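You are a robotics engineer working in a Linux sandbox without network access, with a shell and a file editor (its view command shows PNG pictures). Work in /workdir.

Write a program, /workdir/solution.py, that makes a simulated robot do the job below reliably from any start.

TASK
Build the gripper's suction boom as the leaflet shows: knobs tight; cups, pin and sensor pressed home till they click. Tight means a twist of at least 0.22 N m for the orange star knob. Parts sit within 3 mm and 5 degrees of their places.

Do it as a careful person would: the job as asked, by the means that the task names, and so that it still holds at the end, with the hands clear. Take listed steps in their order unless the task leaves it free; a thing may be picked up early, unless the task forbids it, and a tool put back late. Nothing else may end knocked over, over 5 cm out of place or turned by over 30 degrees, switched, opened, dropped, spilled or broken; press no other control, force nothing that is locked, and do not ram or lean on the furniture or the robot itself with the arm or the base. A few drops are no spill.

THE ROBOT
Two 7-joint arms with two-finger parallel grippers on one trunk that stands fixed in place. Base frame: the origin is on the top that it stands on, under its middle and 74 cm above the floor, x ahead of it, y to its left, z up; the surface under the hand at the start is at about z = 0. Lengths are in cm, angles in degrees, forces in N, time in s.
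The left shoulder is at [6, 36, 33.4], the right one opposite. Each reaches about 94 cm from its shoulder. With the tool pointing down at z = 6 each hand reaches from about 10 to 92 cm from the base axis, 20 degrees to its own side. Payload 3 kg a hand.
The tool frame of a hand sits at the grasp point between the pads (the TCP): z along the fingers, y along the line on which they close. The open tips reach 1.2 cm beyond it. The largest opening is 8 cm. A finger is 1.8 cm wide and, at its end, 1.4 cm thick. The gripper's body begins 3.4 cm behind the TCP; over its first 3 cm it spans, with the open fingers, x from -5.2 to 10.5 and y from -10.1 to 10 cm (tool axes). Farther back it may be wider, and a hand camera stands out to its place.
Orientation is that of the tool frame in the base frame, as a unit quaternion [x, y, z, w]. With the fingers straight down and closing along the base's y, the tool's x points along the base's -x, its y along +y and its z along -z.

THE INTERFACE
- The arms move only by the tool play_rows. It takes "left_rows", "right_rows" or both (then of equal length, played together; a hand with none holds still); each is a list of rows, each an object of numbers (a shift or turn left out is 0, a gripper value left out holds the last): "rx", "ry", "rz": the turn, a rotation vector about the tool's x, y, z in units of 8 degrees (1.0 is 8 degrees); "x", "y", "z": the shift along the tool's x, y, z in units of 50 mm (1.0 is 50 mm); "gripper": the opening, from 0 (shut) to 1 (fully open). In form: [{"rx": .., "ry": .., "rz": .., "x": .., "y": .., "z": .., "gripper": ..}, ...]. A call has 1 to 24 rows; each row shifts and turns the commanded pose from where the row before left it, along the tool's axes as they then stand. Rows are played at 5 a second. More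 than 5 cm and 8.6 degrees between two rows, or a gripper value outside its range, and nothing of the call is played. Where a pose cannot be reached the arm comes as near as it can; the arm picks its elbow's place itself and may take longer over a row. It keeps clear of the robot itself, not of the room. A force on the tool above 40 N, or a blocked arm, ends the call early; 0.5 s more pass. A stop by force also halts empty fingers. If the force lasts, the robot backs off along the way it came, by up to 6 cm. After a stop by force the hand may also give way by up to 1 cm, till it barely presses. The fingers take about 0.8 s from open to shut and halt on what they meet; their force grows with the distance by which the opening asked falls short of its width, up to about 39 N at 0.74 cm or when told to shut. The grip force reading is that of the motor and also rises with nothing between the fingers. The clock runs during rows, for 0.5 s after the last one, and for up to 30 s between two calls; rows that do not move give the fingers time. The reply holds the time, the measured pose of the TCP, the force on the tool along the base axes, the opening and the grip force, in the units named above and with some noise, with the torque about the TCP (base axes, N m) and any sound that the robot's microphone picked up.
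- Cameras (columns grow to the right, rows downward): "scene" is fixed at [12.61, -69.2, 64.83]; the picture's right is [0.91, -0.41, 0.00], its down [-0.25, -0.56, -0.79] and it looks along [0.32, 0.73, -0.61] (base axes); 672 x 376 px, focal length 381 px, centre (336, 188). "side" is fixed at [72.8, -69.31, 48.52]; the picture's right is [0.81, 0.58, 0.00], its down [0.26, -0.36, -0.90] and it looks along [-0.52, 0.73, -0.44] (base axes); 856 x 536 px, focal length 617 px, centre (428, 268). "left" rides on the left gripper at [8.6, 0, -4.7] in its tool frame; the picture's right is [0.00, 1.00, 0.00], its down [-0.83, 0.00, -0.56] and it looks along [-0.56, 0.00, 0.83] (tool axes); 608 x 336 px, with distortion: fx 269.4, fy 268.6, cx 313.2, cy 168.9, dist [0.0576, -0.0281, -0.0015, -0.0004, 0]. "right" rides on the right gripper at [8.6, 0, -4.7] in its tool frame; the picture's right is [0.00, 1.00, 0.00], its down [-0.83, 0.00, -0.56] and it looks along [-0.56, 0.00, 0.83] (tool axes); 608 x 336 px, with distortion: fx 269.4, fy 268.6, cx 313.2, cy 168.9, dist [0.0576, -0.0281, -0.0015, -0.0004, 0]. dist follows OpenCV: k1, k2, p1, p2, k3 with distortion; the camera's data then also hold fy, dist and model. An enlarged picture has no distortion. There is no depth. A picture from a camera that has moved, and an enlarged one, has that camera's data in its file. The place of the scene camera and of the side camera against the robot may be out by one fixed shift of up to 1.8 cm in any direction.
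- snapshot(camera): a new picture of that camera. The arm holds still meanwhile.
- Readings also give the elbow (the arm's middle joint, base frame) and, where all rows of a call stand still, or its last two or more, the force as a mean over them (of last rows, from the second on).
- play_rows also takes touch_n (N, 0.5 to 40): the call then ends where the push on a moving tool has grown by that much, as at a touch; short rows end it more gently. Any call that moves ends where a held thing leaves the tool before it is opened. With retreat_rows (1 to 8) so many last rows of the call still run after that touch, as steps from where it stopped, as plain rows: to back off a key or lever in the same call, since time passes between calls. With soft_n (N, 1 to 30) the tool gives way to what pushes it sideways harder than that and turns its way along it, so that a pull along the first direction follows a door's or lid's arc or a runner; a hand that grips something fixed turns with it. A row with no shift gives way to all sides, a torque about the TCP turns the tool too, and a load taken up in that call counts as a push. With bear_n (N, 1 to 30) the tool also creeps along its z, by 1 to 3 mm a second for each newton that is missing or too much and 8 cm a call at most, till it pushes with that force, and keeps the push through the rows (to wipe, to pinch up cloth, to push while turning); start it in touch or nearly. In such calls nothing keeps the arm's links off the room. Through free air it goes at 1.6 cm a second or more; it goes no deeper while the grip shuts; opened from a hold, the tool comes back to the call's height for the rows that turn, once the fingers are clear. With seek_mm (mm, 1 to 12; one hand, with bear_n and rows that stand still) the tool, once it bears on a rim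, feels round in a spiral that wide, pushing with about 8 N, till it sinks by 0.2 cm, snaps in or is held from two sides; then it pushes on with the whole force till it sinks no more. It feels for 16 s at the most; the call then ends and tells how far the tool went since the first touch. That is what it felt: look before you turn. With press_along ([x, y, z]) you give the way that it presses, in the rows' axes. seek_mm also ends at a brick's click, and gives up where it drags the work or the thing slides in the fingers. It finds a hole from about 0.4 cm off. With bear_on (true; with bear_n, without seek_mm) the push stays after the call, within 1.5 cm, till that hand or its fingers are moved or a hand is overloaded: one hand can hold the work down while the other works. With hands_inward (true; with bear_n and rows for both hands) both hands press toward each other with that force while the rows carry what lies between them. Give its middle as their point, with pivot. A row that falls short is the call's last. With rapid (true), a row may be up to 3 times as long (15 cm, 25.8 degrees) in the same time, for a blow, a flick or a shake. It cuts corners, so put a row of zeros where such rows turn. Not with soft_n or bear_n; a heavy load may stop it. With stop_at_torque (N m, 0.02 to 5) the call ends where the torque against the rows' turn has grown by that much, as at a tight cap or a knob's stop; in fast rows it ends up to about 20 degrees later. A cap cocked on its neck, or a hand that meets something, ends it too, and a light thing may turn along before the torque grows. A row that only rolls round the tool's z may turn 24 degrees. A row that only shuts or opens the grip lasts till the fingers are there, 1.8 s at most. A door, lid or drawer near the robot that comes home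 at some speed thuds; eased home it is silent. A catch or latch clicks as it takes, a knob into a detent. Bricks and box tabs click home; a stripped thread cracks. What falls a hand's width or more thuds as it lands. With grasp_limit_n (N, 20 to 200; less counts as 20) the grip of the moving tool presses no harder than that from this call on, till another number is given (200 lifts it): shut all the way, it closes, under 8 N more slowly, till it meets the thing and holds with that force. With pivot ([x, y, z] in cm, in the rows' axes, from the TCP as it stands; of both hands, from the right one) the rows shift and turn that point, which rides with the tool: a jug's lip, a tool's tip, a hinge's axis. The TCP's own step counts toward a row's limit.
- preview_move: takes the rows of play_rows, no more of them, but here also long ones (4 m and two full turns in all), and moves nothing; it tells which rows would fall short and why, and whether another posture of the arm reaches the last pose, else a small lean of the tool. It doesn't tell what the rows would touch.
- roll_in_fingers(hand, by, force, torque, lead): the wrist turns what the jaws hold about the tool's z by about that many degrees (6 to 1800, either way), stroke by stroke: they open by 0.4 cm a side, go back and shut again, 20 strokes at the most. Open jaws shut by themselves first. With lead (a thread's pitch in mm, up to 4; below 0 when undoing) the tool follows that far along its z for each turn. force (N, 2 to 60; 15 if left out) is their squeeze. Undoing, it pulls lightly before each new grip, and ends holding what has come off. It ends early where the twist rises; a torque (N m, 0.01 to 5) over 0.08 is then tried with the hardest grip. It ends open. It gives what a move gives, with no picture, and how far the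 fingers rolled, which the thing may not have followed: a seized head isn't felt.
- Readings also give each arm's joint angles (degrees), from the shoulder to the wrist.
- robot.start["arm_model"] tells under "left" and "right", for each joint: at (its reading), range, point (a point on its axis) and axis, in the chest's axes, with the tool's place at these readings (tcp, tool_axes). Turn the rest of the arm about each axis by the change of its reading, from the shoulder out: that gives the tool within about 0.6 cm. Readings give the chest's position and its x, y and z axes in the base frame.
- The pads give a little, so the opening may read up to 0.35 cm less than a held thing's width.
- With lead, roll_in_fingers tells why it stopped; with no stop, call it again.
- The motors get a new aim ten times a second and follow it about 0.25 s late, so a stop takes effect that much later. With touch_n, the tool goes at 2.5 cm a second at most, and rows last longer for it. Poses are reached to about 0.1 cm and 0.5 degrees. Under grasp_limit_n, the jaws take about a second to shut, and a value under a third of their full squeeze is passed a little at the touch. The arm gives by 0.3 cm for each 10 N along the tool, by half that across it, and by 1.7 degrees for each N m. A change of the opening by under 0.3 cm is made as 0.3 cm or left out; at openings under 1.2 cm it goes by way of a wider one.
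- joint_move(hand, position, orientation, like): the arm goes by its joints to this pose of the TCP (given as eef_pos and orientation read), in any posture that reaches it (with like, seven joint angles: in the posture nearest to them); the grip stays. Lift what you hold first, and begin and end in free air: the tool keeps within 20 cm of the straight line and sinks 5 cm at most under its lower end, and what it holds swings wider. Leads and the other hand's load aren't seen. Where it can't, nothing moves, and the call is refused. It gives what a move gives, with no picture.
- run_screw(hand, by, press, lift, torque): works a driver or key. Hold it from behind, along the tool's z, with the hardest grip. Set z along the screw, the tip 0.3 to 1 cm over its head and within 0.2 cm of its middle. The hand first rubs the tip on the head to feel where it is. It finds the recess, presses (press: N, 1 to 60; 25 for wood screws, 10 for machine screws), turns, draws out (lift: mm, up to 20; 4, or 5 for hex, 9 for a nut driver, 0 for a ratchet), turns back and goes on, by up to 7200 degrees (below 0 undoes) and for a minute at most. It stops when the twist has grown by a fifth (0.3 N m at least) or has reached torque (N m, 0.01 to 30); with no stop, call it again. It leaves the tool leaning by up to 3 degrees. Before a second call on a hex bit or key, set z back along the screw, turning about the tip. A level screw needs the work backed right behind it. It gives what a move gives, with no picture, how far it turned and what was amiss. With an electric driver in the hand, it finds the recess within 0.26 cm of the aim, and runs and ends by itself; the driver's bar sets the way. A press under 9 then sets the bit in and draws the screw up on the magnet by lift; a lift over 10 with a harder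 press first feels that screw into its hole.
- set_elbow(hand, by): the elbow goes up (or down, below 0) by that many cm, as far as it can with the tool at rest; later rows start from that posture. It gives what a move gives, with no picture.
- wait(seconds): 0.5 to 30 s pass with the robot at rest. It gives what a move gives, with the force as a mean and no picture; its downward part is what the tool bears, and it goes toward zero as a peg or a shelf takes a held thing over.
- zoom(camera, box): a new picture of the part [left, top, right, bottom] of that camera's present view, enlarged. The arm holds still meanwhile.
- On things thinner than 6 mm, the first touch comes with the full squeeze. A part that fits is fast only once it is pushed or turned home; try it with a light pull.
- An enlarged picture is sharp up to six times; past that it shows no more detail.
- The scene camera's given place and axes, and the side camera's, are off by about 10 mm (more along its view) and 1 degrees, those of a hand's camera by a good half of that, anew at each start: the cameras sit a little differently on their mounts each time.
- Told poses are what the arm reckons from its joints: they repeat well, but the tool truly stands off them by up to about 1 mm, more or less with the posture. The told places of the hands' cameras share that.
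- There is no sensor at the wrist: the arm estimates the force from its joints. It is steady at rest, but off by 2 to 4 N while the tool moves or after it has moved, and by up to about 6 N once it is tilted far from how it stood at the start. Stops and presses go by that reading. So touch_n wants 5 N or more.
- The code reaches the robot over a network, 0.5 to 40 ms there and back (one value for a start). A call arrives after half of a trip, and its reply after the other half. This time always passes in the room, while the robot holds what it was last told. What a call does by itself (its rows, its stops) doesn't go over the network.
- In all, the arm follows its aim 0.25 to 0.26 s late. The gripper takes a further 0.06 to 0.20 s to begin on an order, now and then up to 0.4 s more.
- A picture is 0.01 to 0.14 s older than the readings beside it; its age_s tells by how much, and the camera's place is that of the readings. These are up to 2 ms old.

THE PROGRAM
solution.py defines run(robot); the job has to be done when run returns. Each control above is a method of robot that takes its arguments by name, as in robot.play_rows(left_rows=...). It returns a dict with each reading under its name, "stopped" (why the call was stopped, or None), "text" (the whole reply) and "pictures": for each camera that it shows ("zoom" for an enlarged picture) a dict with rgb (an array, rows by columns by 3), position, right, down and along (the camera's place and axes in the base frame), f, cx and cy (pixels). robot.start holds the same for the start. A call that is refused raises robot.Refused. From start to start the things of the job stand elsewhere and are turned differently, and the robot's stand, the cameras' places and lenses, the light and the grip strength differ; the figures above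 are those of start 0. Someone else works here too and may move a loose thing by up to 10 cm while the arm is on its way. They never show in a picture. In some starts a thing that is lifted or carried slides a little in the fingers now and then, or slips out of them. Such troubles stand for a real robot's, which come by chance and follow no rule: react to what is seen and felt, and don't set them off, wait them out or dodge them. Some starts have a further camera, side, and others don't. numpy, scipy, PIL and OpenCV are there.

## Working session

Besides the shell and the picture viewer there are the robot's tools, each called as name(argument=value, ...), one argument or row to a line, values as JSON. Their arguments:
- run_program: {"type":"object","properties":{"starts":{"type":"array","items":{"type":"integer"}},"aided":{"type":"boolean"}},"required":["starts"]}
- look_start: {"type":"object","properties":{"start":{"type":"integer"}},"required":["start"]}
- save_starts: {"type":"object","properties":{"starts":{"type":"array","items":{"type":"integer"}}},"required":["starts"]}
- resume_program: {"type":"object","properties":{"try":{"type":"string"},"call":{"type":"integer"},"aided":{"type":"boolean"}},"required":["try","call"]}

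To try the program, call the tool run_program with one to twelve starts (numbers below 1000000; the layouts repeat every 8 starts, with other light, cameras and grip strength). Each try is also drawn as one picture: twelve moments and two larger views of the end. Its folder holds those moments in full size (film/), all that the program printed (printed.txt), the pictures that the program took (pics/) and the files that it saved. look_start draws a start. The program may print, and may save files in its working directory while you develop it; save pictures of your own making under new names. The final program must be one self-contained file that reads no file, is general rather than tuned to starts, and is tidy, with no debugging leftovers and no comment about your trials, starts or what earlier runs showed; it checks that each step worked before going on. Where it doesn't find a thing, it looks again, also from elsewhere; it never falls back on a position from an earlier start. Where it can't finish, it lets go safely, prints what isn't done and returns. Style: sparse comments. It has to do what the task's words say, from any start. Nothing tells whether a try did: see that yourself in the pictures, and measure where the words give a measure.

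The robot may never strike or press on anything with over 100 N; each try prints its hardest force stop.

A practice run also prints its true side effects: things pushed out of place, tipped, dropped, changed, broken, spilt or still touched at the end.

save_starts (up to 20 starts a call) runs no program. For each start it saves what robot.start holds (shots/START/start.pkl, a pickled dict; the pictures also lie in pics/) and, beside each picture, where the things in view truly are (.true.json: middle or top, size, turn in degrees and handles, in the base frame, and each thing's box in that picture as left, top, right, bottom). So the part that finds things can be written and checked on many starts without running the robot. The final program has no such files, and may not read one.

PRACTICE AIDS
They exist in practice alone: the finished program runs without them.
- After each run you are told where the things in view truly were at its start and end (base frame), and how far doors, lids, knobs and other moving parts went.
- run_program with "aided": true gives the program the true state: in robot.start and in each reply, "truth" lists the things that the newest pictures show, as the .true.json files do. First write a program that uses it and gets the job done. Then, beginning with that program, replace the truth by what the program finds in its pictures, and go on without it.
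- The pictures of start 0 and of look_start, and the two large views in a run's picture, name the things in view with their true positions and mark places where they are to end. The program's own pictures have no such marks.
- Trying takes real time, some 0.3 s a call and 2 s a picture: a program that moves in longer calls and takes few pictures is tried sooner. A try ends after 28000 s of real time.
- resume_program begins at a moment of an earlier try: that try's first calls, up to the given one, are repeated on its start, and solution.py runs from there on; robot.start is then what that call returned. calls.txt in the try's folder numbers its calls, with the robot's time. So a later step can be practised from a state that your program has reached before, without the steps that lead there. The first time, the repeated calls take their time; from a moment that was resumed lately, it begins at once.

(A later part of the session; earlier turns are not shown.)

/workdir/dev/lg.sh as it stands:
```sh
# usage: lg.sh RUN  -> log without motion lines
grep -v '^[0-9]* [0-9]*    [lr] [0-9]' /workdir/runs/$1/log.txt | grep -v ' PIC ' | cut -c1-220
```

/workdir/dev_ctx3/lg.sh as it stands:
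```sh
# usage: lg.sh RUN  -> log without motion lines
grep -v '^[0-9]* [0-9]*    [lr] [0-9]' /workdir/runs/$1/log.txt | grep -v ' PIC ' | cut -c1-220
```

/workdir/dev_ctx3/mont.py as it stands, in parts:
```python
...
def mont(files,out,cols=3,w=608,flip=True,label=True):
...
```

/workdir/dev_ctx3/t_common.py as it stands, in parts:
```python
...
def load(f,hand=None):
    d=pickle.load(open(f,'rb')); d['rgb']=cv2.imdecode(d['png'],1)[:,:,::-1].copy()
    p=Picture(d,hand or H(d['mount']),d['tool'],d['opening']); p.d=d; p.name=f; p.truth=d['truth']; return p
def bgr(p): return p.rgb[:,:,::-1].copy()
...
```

run_program(
  starts=[0,3],
  aided=true,
)

```text
start 0: the program ran to its end; ended at 482 s after 299 calls; force stops 0; side effects: sb block is still touched; picture: runs/021_start0/film.png
truly, at the start (base frame, cm): black cup arm middle [29.5, 30.5, 3.7], turned -88.0 degrees; yellow stem spring middle [41.3, 29.7, 1.7], turned -90.0 degrees; black cup arm middle [29.9, 38.3, 3.7], turned -87.0 degrees; yellow stem spring middle [40.6, 36.3, 1.7], turned -73.0 degrees; black cup arm middle [40.3, 50.4, 3.7], turned -60.0 degrees; yellow stem spring middle [44.6, 39.7, 1.7], turned -78.0 degrees; red locator block middle [26.0, -28.3, 1.5], turned -91.0 degrees; blue bellows cup middle [43.0, -19.0, 2.9], turned -90.0 degrees; blue bellows cup middle [43.0, -27.0, 2.9], turned -90.0 degrees; blue bellows cup middle [43.0, -35.0, 2.9], turned -90.0 degrees; tall locating pin middle [26.0, -37.0, 5.6], turned -90.0 degrees; orange-tipped sensor middle [32.0, -37.0, 4.6], turned -90.0 degrees; orange star knob middle [45.7, 20.9, 1.2], turned -68.0 degrees; orange star knob middle [38.1, -1.1, 1.2], turned -70.0 degrees; orange star knob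 middle [38.9, 16.4, 1.2], turned -90.0 degrees; orange star knob middle [47.0, 9.4, 1.2], turned -112.0 degrees
truly, at the end (base frame, cm): black cup arm middle [32.3, -13.5, 8.9], turned -91.0 degrees; yellow stem spring middle [41.3, 29.7, 1.7], turned -90.0 degrees; black cup arm middle [27.7, -2.5, 8.9], turned 90.0 degrees; yellow stem spring middle [40.6, 36.3, 1.7], turned -73.0 degrees; black cup arm middle [32.3, 19.5, 8.9], turned -90.0 degrees; yellow stem spring middle [44.6, 39.7, 1.7], turned -78.0 degrees; red locator block middle [23.3, -23.7, 7.5], turned -91.0 degrees; blue bellows cup middle [43.0, -19.0, 2.9], turned -90.0 degrees; blue bellows cup middle [43.0, -27.0, 2.9], turned -90.0 degrees; blue bellows cup middle [43.0, -35.0, 2.9], turned -90.0 degrees; tall locating pin middle [26.0, -37.0, 5.6], turned -90.0 degrees; orange-tipped sensor middle [32.0, -37.0, 4.6], turned -90.0 degrees; orange star knob middle [45.7, 20.9, 1.2], turned -68.0 degrees; orange star knob middle [42.2, -1.0, 1.2], turned -90.0 degrees; orange star knob middle [37.5, 7.0, 1.2], turned -90.0 degrees; orange star knob middle [47.0, 9.4, 1.2], turned -112.0 degrees
failed: Trouble('no free way for the left hand')

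start 3: the program ran to its end; ended at 1376 s after 983 calls; force stops 0; side effects: none; picture: runs/021_start3/film.png
truly, at the start (base frame, cm): black cup arm middle [30.3, 40.5, 3.7], turned -93.0 degrees; yellow stem spring middle [46.1, 37.7, 1.7], turned -50.0 degrees; black cup arm middle [25.5, 50.2, 3.7], turned -94.0 degrees; yellow stem spring middle [34.1, 46.9, 1.7], turned -63.0 degrees; black cup arm middle [31.4, 58.1, 3.7], turned -64.0 degrees; yellow stem spring middle [40.6, 54.6, 1.7], turned -107.0 degrees; red locator block middle [15.3, -15.1, 1.5], turned -105.0 degrees; blue bellows cup middle [43.0, -9.0, 2.9], turned -90.0 degrees; blue bellows cup middle [43.0, -17.0, 2.9], turned -90.0 degrees; blue bellows cup middle [43.0, -25.0, 2.9], turned -90.0 degrees; tall locating pin middle [26.0, -27.0, 5.6], turned -90.0 degrees; orange-tipped sensor middle [32.0, -27.0, 4.6], turned -90.0 degrees; orange star knob middle [35.3, 24.3, 1.2], turned -90.0 degrees; orange star knob middle [42.4, 26.4, 1.2], turned -52.0 degrees; orange star knob middle [45.8, 20.2, 1.2], turned -69.0 degrees; orange star knob middle [46.4, 10.3, 1.2], turned -108.0 degrees
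truly, at the end (base frame, cm): black cup arm middle [30.2, 39.4, 3.7], turned -97.0 degrees; yellow stem spring middle [46.1, 37.7, 1.7], turned -50.0 degrees; black cup arm middle [31.3, 49.1, 1.8], turned -161.0 degrees; yellow stem spring middle [36.1, 45.6, 1.0], turned -122.0 degrees; black cup arm middle [32.3, 29.6, 8.9], turned -90.0 degrees; yellow stem spring middle [40.6, 54.6, 1.7], turned -107.0 degrees; red locator block middle [15.3, -15.1, 1.5], turned -105.0 degrees; blue bellows cup middle [43.0, -9.0, 2.9], turned -90.0 degrees; blue bellows cup middle [43.0, -17.0, 2.9], turned -90.0 degrees; blue bellows cup middle [43.0, -25.0, 2.9], turned -90.0 degrees; tall locating pin middle [26.0, -27.0, 5.6], turned -90.0 degrees; orange-tipped sensor middle [32.0, -27.0, 4.6], turned -90.0 degrees; orange star knob middle [36.9, 21.5, 1.2], turned -84.0 degrees; orange star knob middle [45.8, 47.1, 1.2], turned -30.0 degrees; orange star knob middle [45.8, 20.2, 1.2], turned -69.0 degrees; orange star knob middle [46.4, 10.3, 1.2], turned -108.0 degrees
failed: Trouble('no hand can get at the part')
```

```bash
cd /workdir; sh dev/lg.sh 021_start0 | grep -v 'truth err' | tail -n +22 | cut -c1-200 | tail -62
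```

```text
208 306 LAST [-0. -0.] [ 0.48  0.99 58.5 ]
219 324 HOLD arm [0.   0.01 0.  ] [-0.   -0.    0.01] [ 0.41  1.   47.58]
219 324 HOLD arm [-0.02  0.01 -0.07] [-0.04 -0.51 -0.16] [ 0.48  1.   48.36]
222 333 HEIGHT arm 0 0.04
229 346 EXAMINE block [ 25.97 -28.27   0.    -0.48   0.  ] -> [ 26.04 -28.25   0.    -0.56   0.  ] [ 0.67  0.98 63.51]
230 346 PLAN block left stage 9.41 Grasp(u=1.9, z=3.0, width=2.5, spin=240, tilt=-12, skew=0, stroke=0, cost=1.475, use='drag', roll=0) [0. 0. 1.] [ 26.07 -25.25   0.    -0.56   0.  ]
230 346 TROUBLE no free way for the left hand
235 362 EXAMINE block [ 26.04 -28.25   0.    -0.56   0.  ] -> [ 26.05 -28.25   0.    -0.56   0.  ] [ 0.67  0.97 63.51]
236 362 PLAN block left stage 10.74 Grasp(u=1.9, z=3.0, width=0, spin=270, tilt=-12, skew=0, stroke=0, cost=1.475, use='drag', roll=-14) [ 0.24 -0.2   0.95] [ 26.08 -25.25   0.    -0.56   0.  ]
239 374 LAST [-0.01 -0.03] [ 0.52  0.77 89.03]
248 391 EXAMINE block [ 25.88 -25.38   0.    -0.42   0.  ] -> [ 25.97 -25.27   0.    -0.56   0.  ] [ 0.69  0.97 59.16]
252 396 BOOM [30.05  3.04  0.    0.04  0.  ] [-0.   -0.01  0.  ] [ 0.76  0.93 60.48]
256 400 EXAMINE block [ 25.97 -25.27   0.    -0.56   0.  ] -> [ 25.92 -25.32   0.    -0.57   0.  ] [ 0.69  0.97 59.16]
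256 400 TROUBLE no hand can get at the part
261 411 EXAMINE block [ 25.92 -25.32   0.    -0.57   0.  ] -> [ 25.93 -25.32   0.    -0.56   0.  ] [ 0.69  0.98 59.16]
262 411 PLAN block left stage 7.33 Grasp(u=-3.5, z=2.6, width=3.6, spin=180, tilt=0, skew=0, stroke=0, cost=0.4375, use='mount', roll=0) [0. 0. 1.] [ 16.04   9.03   0.   150.     0.  ]
262 411 TROUBLE no free way for the left hand
267 429 EXAMINE block [ 25.93 -25.32   0.    -0.56   0.  ] -> [ 25.93 -25.31   0.    -0.51   0.  ] [ 0.68  0.98 59.74]
268 429 PLAN block left stage 7.94 Grasp(u=0, z=3.0, width=0, spin=240, tilt=-12, skew=0, stroke=0, cost=1.0, use='drag', roll=-14) [0. 0. 1.] [ 23.35 -23.78   0.    -0.51   0.  ]
271 443 LAST [-0.01 -0.04] [ 0.56  0.75 72.21]
281 462 EXAMINE block [ 23.33 -23.79   0.    -0.67   0.  ] -> [ 23.39 -23.8    0.    -0.59   0.  ] [ 0.68  0.98 61.48]
285 466 BOOM [30.05  3.04  0.    0.04  0.  ] [ 0.01 -0.01  0.  ] [ 0.76  0.94 61.04]
289 470 EXAMINE block [ 23.39 -23.8    0.    -0.59   0.  ] -> [ 23.36 -23.79   0.    -0.55   0.  ] [ 0.67  0.98 59.16]
290 470 PLAN block left mount 3.06 Grasp(u=0, z=3.2, width=3.6, spin=0, tilt=0, skew=0, stroke=0, cost=0.0, use='mount', roll=0) [0. 0. 1.] [30.05  8.53  5.2   0.04  0.  ]
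293 473 LAST [ 0.07 -0.03] [ 0.61  0.88 69.6 ]
299 482 TROUBLE no free way for the left hand
299 482 Traceback (most recent call last):
  File "solution.py", line 1550, in build
    detours[step] += not self.work_on(step, detours[step])
                         ~~~~~~~~~~~~^^^^^^^^^^^^^^^^^^^^^
  File "solution.py", line 1535, in work_on
    self.mount(self.approach(plan, lambda: planner().direct([plan.hand])))
    ~~~~~~~~~~^^^^^^^^^^^^^^^^^^^^^^^^^^^^^^^^^^^^^^^^^^^^^^^^^^^^^^^^^^^^
  File "solution.py", line 1479, in mount
    self.insert(plan)
    ~~~~~~~~~~~^^^^^^
  File "solution.py", line 1429, in insert
    self.travel(hand, self.tool_for(hand, seat, HOVER[kind]))
    ~~~~~~~~~~~^^^^^^^^^^^^^^^^^^^^^^^^^^^^^^^^^^^^^^^^^^^^^^
  File "solution.py", line 1141, in travel
    raise Trouble(f'no free way for the {hand.side} hand')
<run_path>.Trouble: no free way for the left hand

During handling of the above exception, another exception occurred:

Traceback (most recent call last):
  File "solution.py", line 1623, in run
    job.build(); job.finish()
    ~~~~~~~~~^^
  File "solution.py", line 1557, in build
    self.unload()
    ~~~~~~~~~~~^^
  File "solution.py", line 1502, in unload
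    self.set_down(hand.origin, hand.origin.way)
    ~~~~~~~~~~~~~^^^^^^^^^^^^^^^^^^^^^^^^^^^^^^
  File "solution.py", line 1419, in set_down
    self.travel(hand, self.tool_for(hand, shifted(plan.seat, *np.multiply(way, 3)), 0))
    ~~~~~~~~~~~^^^^^^^^^^^^^^^^^^^^^^^^^^^^^^^^^^^^^^^^^^^^^^^^^^^^^^^^^^^^^^^^^^^^^^^^
  File "solution.py", line 1141, in travel
    raise Trouble(f'no free way for the {hand.side} hand')
<run_path>.Trouble: no free way for the left hand
```

```bash
cd /workdir; sh dev/lg.sh 021_start3 | grep -v 'truth err' | tail -n +22 | cut -c1-190 | head -70; grep -n 'stopped\|heard' runs/021_start3/log.txt | cut -c1-330 | head
```

```text
77 100 arm [  67.47    5.61    0.   -138.85    0.  ] 0.62 [  0.06   0.3  198.9 ] True
77 100 arm [  67.55    5.68    0.   -138.72    0.  ] 0.61 [  0.06   0.29 197.08] True
82 124 EXAMINE knob [42.43 26.4   0.    7.63  0.  ] -> [42.47 26.37  0.    7.96  0.  ] [ 0.64  1.   10.95]
83 124 PLAN knob left stage 2.85 Grasp(u=0, z=2.8, width=2.97, spin=300, tilt=0, skew=0, stroke=0, cost=0.5, use='carry', roll=0) [0. 0. 1.] [45.99 47.   -0.   30.    0.  ]
86 127 LAST [-0.05  0.04] [ 0.63  1.   17.25]
95 140 HOLD knob [ 0.   -0.03 -0.  ] [-0.   -0.    0.03] [ 0.38  0.96 17.85]
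95 140 HOLD knob [ 0.16 -0.02 -0.16] [-0.04 -1.77 -0.2 ] [ 0.55  0.96 17.55]
104 151 EXAMINE knob [ 35.32  24.3    0.   -30.15   0.  ] -> [ 35.35  24.29   0.   -30.41   0.  ] [ 0.68  1.   10.95]
105 151 PLAN knob left stage 5.32 Grasp(u=0, z=2.8, width=2.97, spin=0, tilt=-24, skew=20, stroke=0, cost=1.0, use='carry', roll=0) [0. 0. 1.] [ 39.99   5.    -0.   -30.     0.  ]
108 153 LAST [-0.03  0.02] [ 0.63  0.99 15.9 ]
116 164 TROUBLE the left hand was stopped: stopped in row 4 (left hand): the held thing left the tool; the commanded pose is now the measured one
143 192 GONE cup [ 43.02 -16.9    0.8    0.     0.  ]
143 192 cup [ 43.04 -16.92   0.8    0.     0.  ] 0.42 [ 0.55  0.98 92.16] True
143 192 knob [36.83 21.49  0.   35.66  0.  ] 0.95 [ 0.58  0.99 49.2 ] True
143 192 spring [ 8.62 75.73  0.    0.    0.  ] 0.3 [ 0.13  0.5  22.35] True
143 192 arm [  66.17    4.44    0.   -138.47    0.  ] 0.45 [  0.07   0.21 205.4 ] True
143 192 arm [  65.8     3.69    0.   -160.57    0.  ] 0.44 [  0.06   0.27 172.64] True
143 192 arm [ 61.99  75.12   0.   179.65   0.  ] 0.25 [ 0.07  0.71 84.76] True
143 192 arm [ 62.01  75.12   0.   179.69   0.  ] 0.25 [ 0.07  0.71 84.76] True
150 211 BOOM [29.99 13.   -0.   -0.01  0.  ] [0.01 0.02 0.  ] [  0.5    0.94 113.12]
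154 215 EXAMINE arm [29.36 57.12  0.   26.13  0.  ] -> [29.4  57.12  0.   26.17  0.  ] [ 0.41  1.   57.46]
155 215 PLAN arm left mount 0.61 Grasp(u=5, z=5.0, width=1.2, spin=0, tilt=-12, skew=0, stroke=0, cost=0, use='mount', roll=0) [0. 0. 1.] [30.   29.52  5.2  -0.01  0.  ]
158 217 LAST [-0.03 -0.02] [ 0.37  1.   52.26]
168 232 HOLD arm [-0.   -0.03  0.  ] [ 0.    0.   -0.21] [ 0.43  1.   42.9 ]
168 232 HOLD arm [-0.01 -0.03 -0.03] [-0.03 -0.41 -0.11] [ 0.46  1.   42.38]
171 241 HEIGHT arm 0 0.02
177 247 BOOM [30.   13.02 -0.   -0.01  0.  ] [ 0.01 -0.02  0.  ] [ 0.66  0.97 77.84]
181 252 EXAMINE arm [23.17 50.36  0.   -3.83  0.  ] -> [23.22 50.36  0.   -3.81  0.  ] [ 0.42  1.   57.2 ]
182 252 PLAN arm left mount 1.46 Grasp(u=5, z=5.0, width=1.2, spin=0, tilt=-24, skew=0, stroke=0, cost=0, use='mount', roll=0) [0. 0. 1.] [ 30.01   7.5    5.2  179.99   0.  ]
185 255 LAST [-0.02 -0.  ] [ 0.46  1.   53.04]
193 266 TROUBLE the left hand was stopped: stopped in row 7 (left hand): the held thing left the tool; the commanded pose is now the measured one
220 292 GONE spring [34.08 46.87  0.    0.    0.  ]
220 292 GONE cup [ 43.04 -16.92   0.8    0.     0.  ]
220 292 cup [ 43.03 -16.92   0.8    0.     0.  ] 0.4 [ 0.55  0.98 92.52] True
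220 292 spring [36.59 45.04  0.    0.    0.  ] 0.64 [ 0.15  0.89 66.  ] True
220 292 spring [ 8.75 75.68  0.    0.    0.  ] 0.28 [ 0.13  0.5  22.35] True
220 292 arm [  66.21    4.45    0.   -138.65    0.  ] 0.62 [  0.06   0.29 199.16] True
220 292 arm [  66.22    4.45   -0.   -138.73    0.  ] 0.61 [  0.06   0.29 201.5 ] True
220 292 arm [  34.54   50.12    0.   -118.74    0.  ] 0.52 [  0.16   0.47 243.1 ] True
220 292 arm [  34.55   50.13    0.   -118.79    0.  ] 0.52 [  0.16   0.47 245.18] True
220 292 arm [27.91 39.64  0.   -7.77  0.  ] 0.33 [  0.27   0.83 176.8 ] True
220 292 arm [27.91 39.64  0.   -7.69  0.  ] 0.33 [  0.27   0.84 176.02] True
220 292 arm [ 62.28  75.16   0.   179.9    0.  ] 0.25 [ 0.07  0.73 84.76] True
220 292 arm [ 62.29  75.16   0.   179.88   0.  ] 0.25 [ 0.07  0.73 84.76] True
250 340 GONE arm [28.04 40.66  0.   -3.22  0.  ]
250 340 spring [35.27 45.76  0.    0.    0.  ] 0.75 [ 0.15  0.92 49.2 ] True
250 340 spring [17.68 75.75  0.    0.    0.  ] 0.53 [ 0.2   0.93 22.2 ] True
250 340 arm [  33.76   51.19    0.   -131.48    0.  ] 0.41 [  0.13   0.42 177.32] True
250 340 arm [32.82 46.91  0.   61.6   0.  ] 0.41 [  0.18   0.36 173.68] True
250 340 arm [63.32 74.94  0.   -0.35  0.  ] 0.27 [ 0.12  0.58 37.44] True
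250 340 arm [63.35 74.94  0.   -0.39  0.  ] 0.27 [ 0.12  0.57 37.18] True
279 380 spring [36.66 45.25  0.    0.    0.  ] 0.61 [ 0.21  0.92 65.85] True
279 380 arm [  34.44   50.      0.   -118.33    0.  ] 0.55 [  0.14   0.5  237.12] True
279 380 arm [  34.44   50.01    0.   -118.33    0.  ] 0.55 [  0.14   0.5  236.86] True
279 380 arm [53.23 74.64  0.   -9.13  0.  ] 0.34 [ 0.07  0.37 60.32] True
279 380 arm [53.23 74.64  0.   -9.22  0.  ] 0.34 [ 0.07  0.37 57.72] True
279 380 arm [54.43 -2.97  0.   58.67  0.  ] 0.26 [ 0.06  0.12 44.2 ] True
279 380 arm [54.49 -2.72  0.   65.22  0.  ] 0.26 [ 0.13  0.1  67.34] True
279 380 TROUBLE no hand can get at the part
308 423 GONE cup [ 43.03 -16.92   0.8    0.     0.  ]
308 423 cup [ 43.03 -16.93   0.8    0.     0.  ] 0.39 [ 0.55  0.98 92.52] True
308 423 spring [36.63 45.06  0.    0.    0.  ] 0.63 [ 0.15  0.89 65.85] True
308 423 spring [ 8.72 75.67  0.    0.    0.  ] 0.26 [ 0.13  0.5  22.35] True
308 423 arm [  67.29    5.45    0.   -138.86    0.  ] 0.68 [  0.07   0.36 200.98] True
308 423 arm [  67.6     5.72   -0.   -138.82    0.  ] 0.68 [  0.07   0.36 195.  ] True
308 423 arm [  34.55   50.14    0.   -118.71    0.  ] 0.53 [  0.16   0.48 248.3 ] True
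308 423 arm [  34.55   50.14    0.   -118.72    0.  ] 0.52 [  0.16   0.48 248.3 ] True
338 468 spring [35.26 45.73  0.    0.    0.  ] 0.76 [ 0.15  0.9  48.9 ] True
338 468 spring [17.72 75.78  0.    0.    0.  ] 0.54 [ 0.19  0.92 22.2 ] True
338 468 arm [32.85 46.89  0.   61.79  0.  ] 0.42 [  0.18   0.36 172.9 ] True
119:116 164    l 12  [37.92, 18.35, 7.71] yaw -17 lean 24 F [-0.1, -0.8, 1.7] Tz -0.04 op 0.0 26.6 stopped in row 4 (left hand): the held thing left the tool 
120:116 164 TROUBLE the left hand was stopped: stopped in row 4 (left hand): the held thing left the tool; the commanded pose is now the measured one
178:171 241    l 9 {'touch_n': 6.0} [34.99, 29.56, 10.2] yaw 0 lean 12 F [0.2, -1.0, 0.6] Tz 0.06 op 1.19 34.2 stopped in row 5 (left hand): TOUCH 
201:193 266    l 24  [30.51, 47.15, 21.16] yaw -19 lean 22 F [0.1, 0.3, -1.8] Tz -0.01 op 0.0 26.7 stopped in row 7 (left hand): the held thing left the tool {'heard': 'thud'}
202:193 266 TROUBLE the left hand was stopped: stopped in row 7 (left hand): the held thing left the tool; the commanded pose is now the measured one
```

View /workdir/runs/021_start3/film.png

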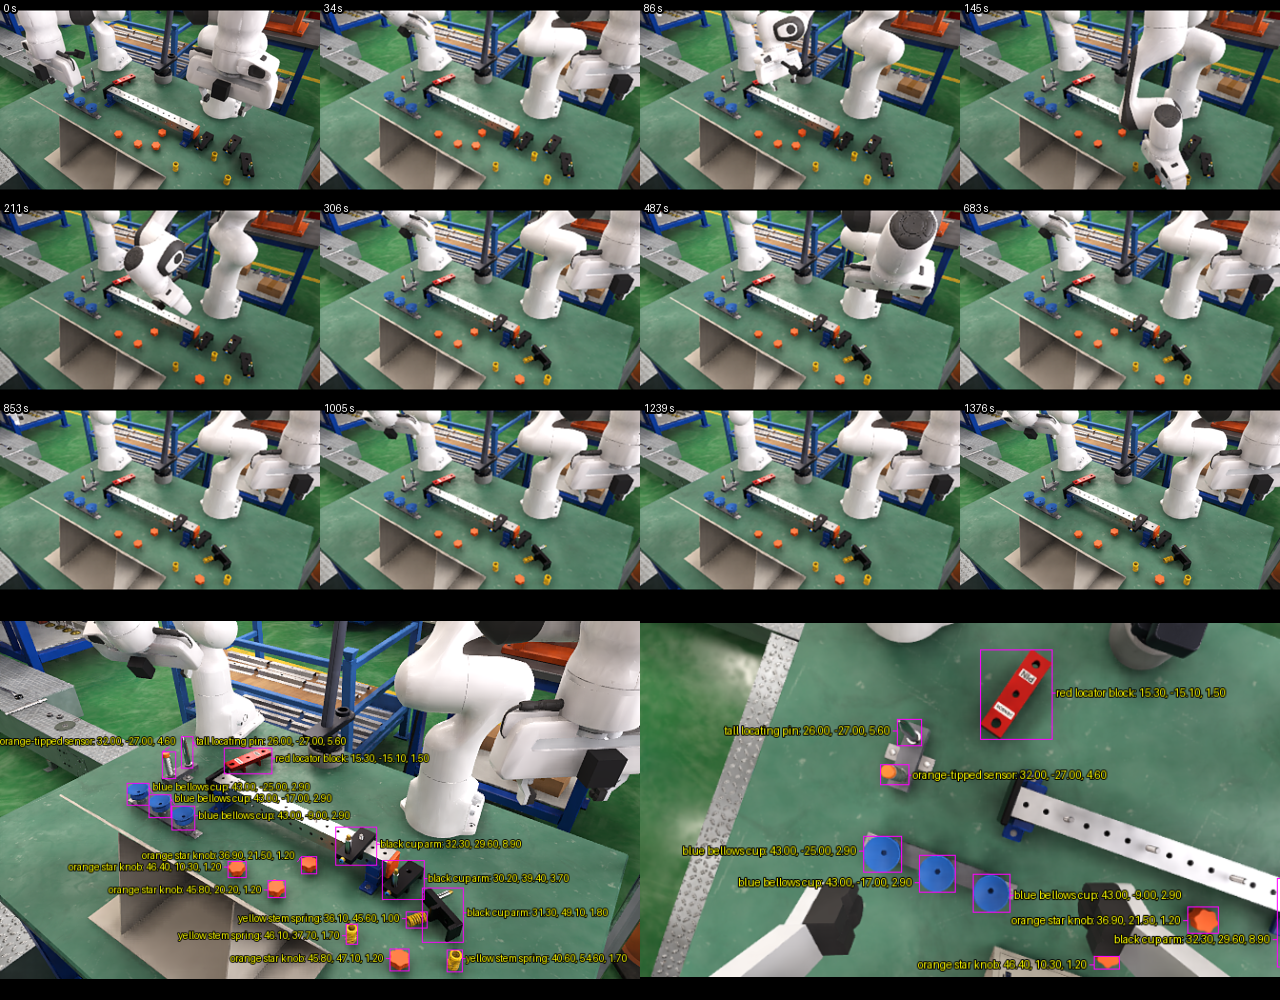

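```bash
cd /workdir; sed -n '108,119p;192,201p' runs/021_start3/log.txt | cut -c1-200; sed -n '112,118p;189,194p' runs/021_start3/calls.txt | cut -c1-300; ls runs/021_start3 | grep -v pkl; cat runs/021_start3/printed.txt | head; tail -n 75 runs/021_start0/log.txt | grep -v '^ ' | cut -c1-260 | head -30
```

```text
105 151 PLAN knob left stage 5.32 Grasp(u=0, z=2.8, width=2.97, spin=0, tilt=-24, skew=20, stroke=0, cost=1.0, use='carry', roll=0) [0. 0. 1.] [ 39.99   5.    -0.   -30.     0.  ]
107 153    l 4  [35.36, 24.28, 8.86] yaw -10 lean 24 F [1.5, -3.4, 0.6] Tz -0.07 op 4.18 0.1  
108 153 PIC p0108 left f 1068
108 153 LAST [-0.03  0.02] [ 0.63  0.99 15.9 ]
108 153     truth err [0.02 0.01 0.  ] yaw -0.5 tilt 0 vs 0.0
109 154    l 1  [35.36, 24.28, 8.85] yaw -10 lean 24 F [1.4, -3.5, 0.5] Tz -0.07 op 4.18 0.1  
110 158    l 13 {'touch_n': 8} [35.36, 24.28, 2.79] yaw -10 lean 24 F [1.4, -2.4, 0.6] Tz 0.02 op 4.18 0.1  
111 159    l 2  [35.35, 24.28, 2.8] yaw -10 lean 24 F [1.4, -2.3, 0.6] Tz 0.02 op 4.18 0.1  
112 160    l 3 {'grasp_limit_n': 200} [35.35, 24.28, 2.8] yaw -10 lean 24 F [1.3, -2.4, 0.6] Tz 0.02 op 3.28 33.7  
113 161    l 5  [35.37, 24.26, 4.26] yaw -10 lean 24 F [1.8, -1.9, -0.8] Tz -0.13 op 3.28 34.3  
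114 163    l 4  [35.37, 24.34, 8.77] yaw -10 lean 24 F [-0.3, -1.8, -0.1] Tz -0.18 op 3.28 34.1  
116 164    l 12  [37.92, 18.35, 7.71] yaw -17 lean 24 F [-0.1, -0.8, 1.7] Tz -0.04 op 0.0 26.6 stopped in row 4 (left hand): the held thing left the tool 
185 255 PIC p0185 left f 486
185 255 LAST [-0.02 -0.  ] [ 0.46  1.   53.04]
185 255     truth err [ 0.    0.   -0.05] yaw 0.1 tilt 0 vs 0.0
186 256    l 1  [28.25, 50.07, 10.97] yaw -4 lean 24 F [2.1, -0.8, 1.0] Tz -0.01 op 2.59 0.1  
187 259    l 12 {'touch_n': 8} [28.19, 50.05, 4.94] yaw -4 lean 24 F [-0.1, -1.9, 0.9] Tz 0.04 op 2.59 0.0  
188 260    l 2  [28.19, 50.04, 4.97] yaw -4 lean 24 F [-0.1, -1.8, 0.9] Tz 0.04 op 2.59 0.0  
189 261    l 3 {'grasp_limit_n': 200} [28.19, 50.03, 4.97] yaw -4 lean 24 F [-0.1, -2.2, 1.1] Tz 0.04 op 1.19 34.3  
190 263    l 5  [28.16, 50.06, 6.48] yaw -4 lean 24 F [0.5, -2.4, -3.4] Tz -0.07 op 1.19 33.8  
191 264    l 4  [28.22, 50.13, 11.01] yaw -4 lean 24 F [-0.3, -2.8, -4.1] Tz -0.21 op 1.19 34.0  
193 266    l 24  [30.51, 47.15, 21.16] yaw -19 lean 22 F [0.1, 0.3, -1.8] Tz -0.01 op 0.0 26.7 stopped in row 7 (left hand): the held thing left the tool {'heard': 'thud'}
112 159.9 s play_rows
113 161.4 s play_rows
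114 162.7 s play_rows
115 162.8 s preview_move
116 163.9 s play_rows
117 164.1 s preview_move
118 168.2 s play_rows
189 261.3 s play_rows
190 262.8 s play_rows
191 264.1 s play_rows
192 264.2 s preview_move
193 265.9 s play_rows
194 265.9 s preview_move
calls.txt
film
film.png
log.txt
pics
printed.txt
solution.py
failed: Trouble('no hand can get at the part')
267 429 PIC p0267 left f 476
267 429 EXAMINE block [ 25.93 -25.32   0.    -0.56   0.  ] -> [ 25.93 -25.31   0.    -0.51   0.  ] [ 0.68  0.98 59.74]
267 429     truth err [ 0.03 -0.01  0.  ] yaw 0.5 tilt 0 vs 0.0
268 429 PLAN block left stage 7.94 Grasp(u=0, z=3.0, width=0, spin=240, tilt=-12, skew=0, stroke=0, cost=1.0, use='drag', roll=-14) [0. 0. 1.] [ 23.35 -23.78   0.    -0.51   0.  ]
270 443    l 24  [25.28, -24.2, 10.64] yaw -118 lean 18 F [0.2, 1.1, -0.8] Tz 0.08 op 0.0 29.8  
271 443 PIC p0271 left f 612
271 443 LAST [-0.01 -0.04] [ 0.56  0.75 72.21]
271 443     truth err [ 0.02 -0.05  0.  ] yaw 0.5 tilt 0 vs 0.0
272 444    l 1  [25.33, -24.3, 10.64] yaw -118 lean 18 F [0.2, 0.9, -1.1] Tz 0.08 op 0.0 30.4  
273 448    l 15 {'touch_n': 8} [25.28, -24.3, 4.95] yaw -118 lean 18 F [0.1, 0.2, -1.0] Tz -0.11 op 0.0 30.4  
274 450    l 10 {'bear_n': 9, 'bear_on': True} [25.25, -24.19, 4.56] yaw -118 lean 18 F [0.1, 2.3, 10.9] Tz -0.05 op 0.0 31.2  
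275 453    l 13 {'bear_n': 9, 'bear_on': True} [22.68, -22.73, 4.56] yaw -118 lean 18 F [0.9, -2.6, 7.7] Tz 0.22 op 0.0 30.0  
276 455    l 7  [22.6, -22.6, 10.13] yaw -118 lean 19 F [-0.3, 0.1, -1.3] Tz 0.02 op 0.0 30.0  
278 460    l 24  [27.13, -22.21, 13.48] yaw 6 lean 32 F [-1.0, 0.2, 0.0] Tz 0.02 op 0.0 30.1  
279 462    l 4  [27.49, -22.21, 13.72] yaw 15 lean 34 F [0.0, 0.0, 0.2] Tz 0.05 op 0.0 31.0  
280 462 PIC p0280 left f 270
281 462 PIC p0281 left f 452
281 462 EXAMINE block [ 23.33 -23.79   0.    -0.67   0.  ] -> [ 23.39 -23.8    0.    -0.59   0.  ] [ 0.68  0.98 61.48]
281 462     truth err [0.09 0.   0.  ] yaw 0.4 tilt 0 vs 0.0
284 466    l 16  [34.2, 10.11, 17.94] yaw 15 lean 34 F [0.2, 0.0, 0.1] Tz -0.05 op 0.0 30.1  
285 466 PIC p0285 left f 779
285 466 BOOM [30.05  3.04  0.    0.04  0.  ] [ 0.01 -0.01  0.  ] [ 0.76  0.94 61.04]
287 470    l 16  [27.81, -23.41, 13.85] yaw 0 lean 34 F [-0.9, 0.7, 0.0] Tz -0.04 op 0.0 30.7  
288 470 PIC p0288 left f 270
289 470 PIC p0289 left f 469
289 470 EXAMINE block [ 23.39 -23.8    0.    -0.59   0.  ] -> [ 23.36 -23.79   0.    -0.55   0.  ] [ 0.67  0.98 59.16]
289 470     truth err [0.06 0.01 0.  ] yaw 0.4 tilt 0 vs 0.0
290 470 PLAN block left mount 3.06 Grasp(u=0, z=3.2, width=3.6, spin=0, tilt=0, skew=0, stroke=0, cost=0.0, use='mount', roll=0) [0. 0. 1.] [30.05  8.53  5.2   0.04  0.  ]
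292 473    l 10  [23.33, -23.7, 9.12] yaw -1 lean 0 F [0.9, -0.6, -0.7] Tz -0.04 op 4.97 0.0  
293 473 PIC p0293 left f 389
```

```bash
cd /workdir; grep -h -B1 -A3 'HOLD' runs/021_start*/log.txt | grep 'HOLD\|truth' | cut -c1-130 | head -50; cat dev/t5.py; cat dev/mont.py; stat -c '%y %n' runs/021_start*/solution.py runs/021_start*/log.txt runs/020_start3/log.txt
```

```text
109 163     truth err [ 0.08 -0.   -0.  ] yaw -0.1 tilt 0 vs 0.1
109 163 HOLD knob [ 0.    0.02 -0.  ] [-0.   -0.   -0.05] [ 0.29  0.9  14.1 ]
109 163     truth err [ 0.07 -0.01 -0.  ] yaw -0.1 tilt 0 vs 0.1
109 163 HOLD knob [ 0.09  0.   -0.04] [ 0.2  -3.08  0.14] [ 0.46  0.91 14.1 ]
109 163     truth err [-0.06  0.07 -0.04] yaw 0.1 tilt 0 vs 3.0
138 205     truth err [ 0.12  0.07 -0.03] yaw -0.1 tilt 0 vs 0.2
138 205 HOLD arm [ 0.   -0.02  0.  ] [ 0.   -0.    0.11] [ 0.37  0.84 46.8 ]
138 205     truth err [ 0.12  0.04 -0.03] yaw -0.0 tilt 0 vs 0.2
138 205 HOLD arm [ 0.02 -0.01 -0.16] [-0.21 -0.17 -0.26] [ 0.47  0.84 48.36]
138 205     truth err [ 0.14  0.06 -0.19] yaw -0.4 tilt 0 vs 0.4
166 246     truth err [-0.05 -0.08  0.05] yaw 0.2 tilt 0 vs 0.2
166 246 HOLD arm [-0.   -0.03  0.  ] [-0.    0.   -0.02] [ 0.38  0.99 46.54]
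166 246     truth err [-0.05 -0.05  0.05] yaw 0.2 tilt 0 vs 0.2
166 246 HOLD arm [-0.03 -0.03 -0.09] [-0.18 -0.7  -0.22] [ 0.45  1.   46.8 ]
166 246     truth err [-0.04 -0.06 -0.06] yaw 0.0 tilt 0 vs 0.9
190 282     truth err [0.03 0.01 0.01] yaw -0.0 tilt 0 vs 0.2
190 282 HOLD arm [0.   0.07 0.  ] [-0.    0.    0.08] [ 0.37  0.84 58.76]
190 282     truth err [-0.02  0.05  0.01] yaw 0.1 tilt 0 vs 0.2
190 282 HOLD arm [ 0.05  0.08 -0.1 ] [ 0.41 -0.06  0.42] [ 0.44  0.84 57.2 ]
190 282     truth err [ 0.    0.08 -0.08] yaw 0.4 tilt 0 vs 0.5
219 324     truth err [0.02 0.01 0.06] yaw 0.2 tilt 0 vs 0.2
219 324 HOLD arm [0.   0.01 0.  ] [-0.   -0.    0.01] [ 0.41  1.   47.58]
219 324     truth err [0.02 0.01 0.06] yaw 0.2 tilt 0 vs 0.2
219 324 HOLD arm [-0.02  0.01 -0.07] [-0.04 -0.51 -0.16] [ 0.48  1.   48.36]
219 324     truth err [ 0.02  0.02 -0.03] yaw 0.1 tilt 0 vs 0.7
95 140     truth err [ 0.01  0.01 -0.01] yaw -0.1 tilt 0 vs 0.3
95 140 HOLD knob [ 0.   -0.03 -0.  ] [-0.   -0.    0.03] [ 0.38  0.96 17.85]
95 140     truth err [-0.   -0.01 -0.01] yaw -0.1 tilt 0 vs 0.3
95 140 HOLD knob [ 0.16 -0.02 -0.16] [-0.04 -1.77 -0.2 ] [ 0.55  0.96 17.55]
95 140     truth err [ 0.18 -0.11 -0.17] yaw -0.3 tilt 0 vs 1.5
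168 232     truth err [0.01 0.07 0.01] yaw 0.2 tilt 0 vs 0.1
168 232 HOLD arm [-0.   -0.03  0.  ] [ 0.    0.   -0.21] [ 0.43  1.   42.9 ]
168 232     truth err [0.01 0.05 0.01] yaw 0.0 tilt 0 vs 0.1
168 232 HOLD arm [-0.01 -0.03 -0.03] [-0.03 -0.41 -0.11] [ 0.46  1.   42.38]
168 232     truth err [ 0.01  0.05 -0.04] yaw 0.1 tilt 0 vs 0.5
exec(open('dev/t_common.py').read())
ims=[]
for f in sys.argv[1:]:
    p=load('runs/'+f+'.pkl'); k,T=p.d['load']; th=Thing(k,T)
    px=p.project(th.points()); lo=np.maximum(px.min(0)-15,0).astype(int); hi=np.minimum(px.max(0)+15,p.size).astype(int)
    z=3
    a=draw(p,[],z=z); b=draw(p,[th],z=z)
    for im in (a,b):
        c=im[lo[1]*z:hi[1]*z,lo[0]*z:hi[0]*z]; s=520/c.shape[0]; ims.append(cv2.resize(c,None,fx=s,fy=s,interpolation=cv2.INTER_AREA))
rows=[np.hstack(ims[i:i+2]) for i in range(0,len(ims),2)]
W=max(r.shape[1] for r in rows)
cv2.imwrite('tmp/a.png',np.vstack([np.pad(r,((0,0),(0,W-r.shape[1]),(0,0))) for r in rows]))
import sys,cv2,numpy as np,pickle
def load(f):
    if f.endswith('.pkl'): return pickle.load(open(f,'rb'))['rgb'][:,:,::-1].copy()
    return cv2.imread(f)
def mont(files,out,cols=3,w=608,flip=True,label=True):
    ims=[]
    for f in files:
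        im=load(f) if isinstance(f,str) else f
        if flip: im=im[::-1,::-1]
        h=int(round(im.shape[0]*w/im.shape[1]))
        im=cv2.resize(im,(w,h),interpolation=cv2.INTER_CUBIC if w>im.shape[1] else cv2.INTER_AREA)
        if label and isinstance(f,str): cv2.putText(im,f.split('/')[-1],(3,14),0,0.45,(0,255,255),1)
        ims.append(im)
    rows=[]
    for i in range(0,len(ims),cols):
        r=ims[i:i+cols]; H=max(x.shape[0] for x in r)
        r=[np.pad(x,((0,H-x.shape[0]),(0,0),(0,0))) for x in r]
        while len(r)<cols: r.append(np.zeros_like(r[0]))
        rows.append(np.hstack(r))
    cv2.imwrite(out,np.vstack(rows))
if __name__=='__main__':
    out,cols,w,flip=sys.argv[1:5]
    mont(sys.argv[5:],out,int(cols),int(w),flip=='1')
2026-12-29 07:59:24.888508586 +0000 runs/021_start0/solution.py
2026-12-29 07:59:24.566669927 +0000 runs/021_start3/solution.py
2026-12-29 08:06:33.315053500 +0000 runs/021_start0/log.txt
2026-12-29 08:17:56.631086167 +0000 runs/021_start3/log.txt
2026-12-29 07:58:31.659030474 +0000 runs/020_start3/log.txt
```

```bash
cd /workdir; export OMP_NUM_THREADS=1 OPENBLAS_NUM_THREADS=1; python dev/t5.py 021_start3/p0095 021_start0/p0109
```

```text
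(no output)
```

View /workdir/tmp/a.png

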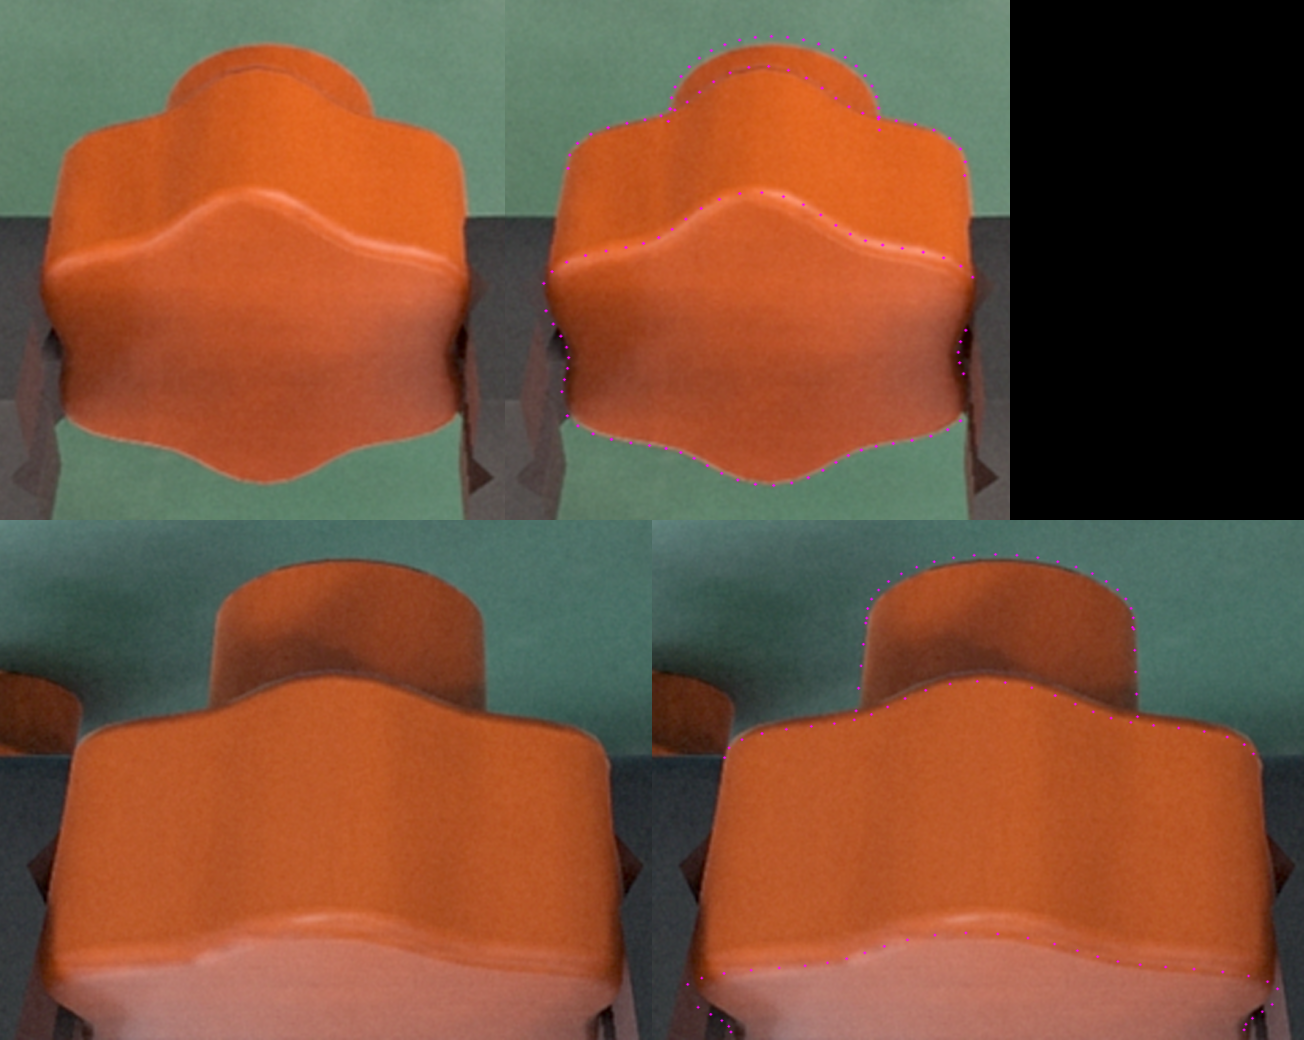

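```bash
cd /workdir; export OMP_NUM_THREADS=1 OPENBLAS_NUM_THREADS=1; python - <<'E'
exec(open('dev/t_common.py').read())
fs=sorted(glob.glob('runs/021_start3/p02[01]*.pkl')); print(fs)
P=[load(f) for f in fs[:4]]
for t in P[0].truth:
    if t['tilt']>5: print(t)
mont([bgr(p) for p in P],'tmp/a.png',2,608,True)
E
```

```text
['runs/021_start3/p0202.pkl', 'runs/021_start3/p0205.pkl', 'runs/021_start3/p0211.pkl', 'runs/021_start3/p0214.pkl', 'runs/021_start3/p0217.pkl']
{'name': 'black cup arm', 'centre': [31.3, 49.1, 1.8], 'size': [3.6, 10.2, 7.3], 'yaw': -161.0, 'tilt': 90, 'foot_top_z': [0.0, 3.6]}
{'name': 'yellow stem spring', 'centre': [36.1, 45.6, 1.0], 'size': [2.0, 2.0, 3.3], 'yaw': -122.0, 'tilt': 90, 'foot_top_z': [-0.4, 2.4]}
```

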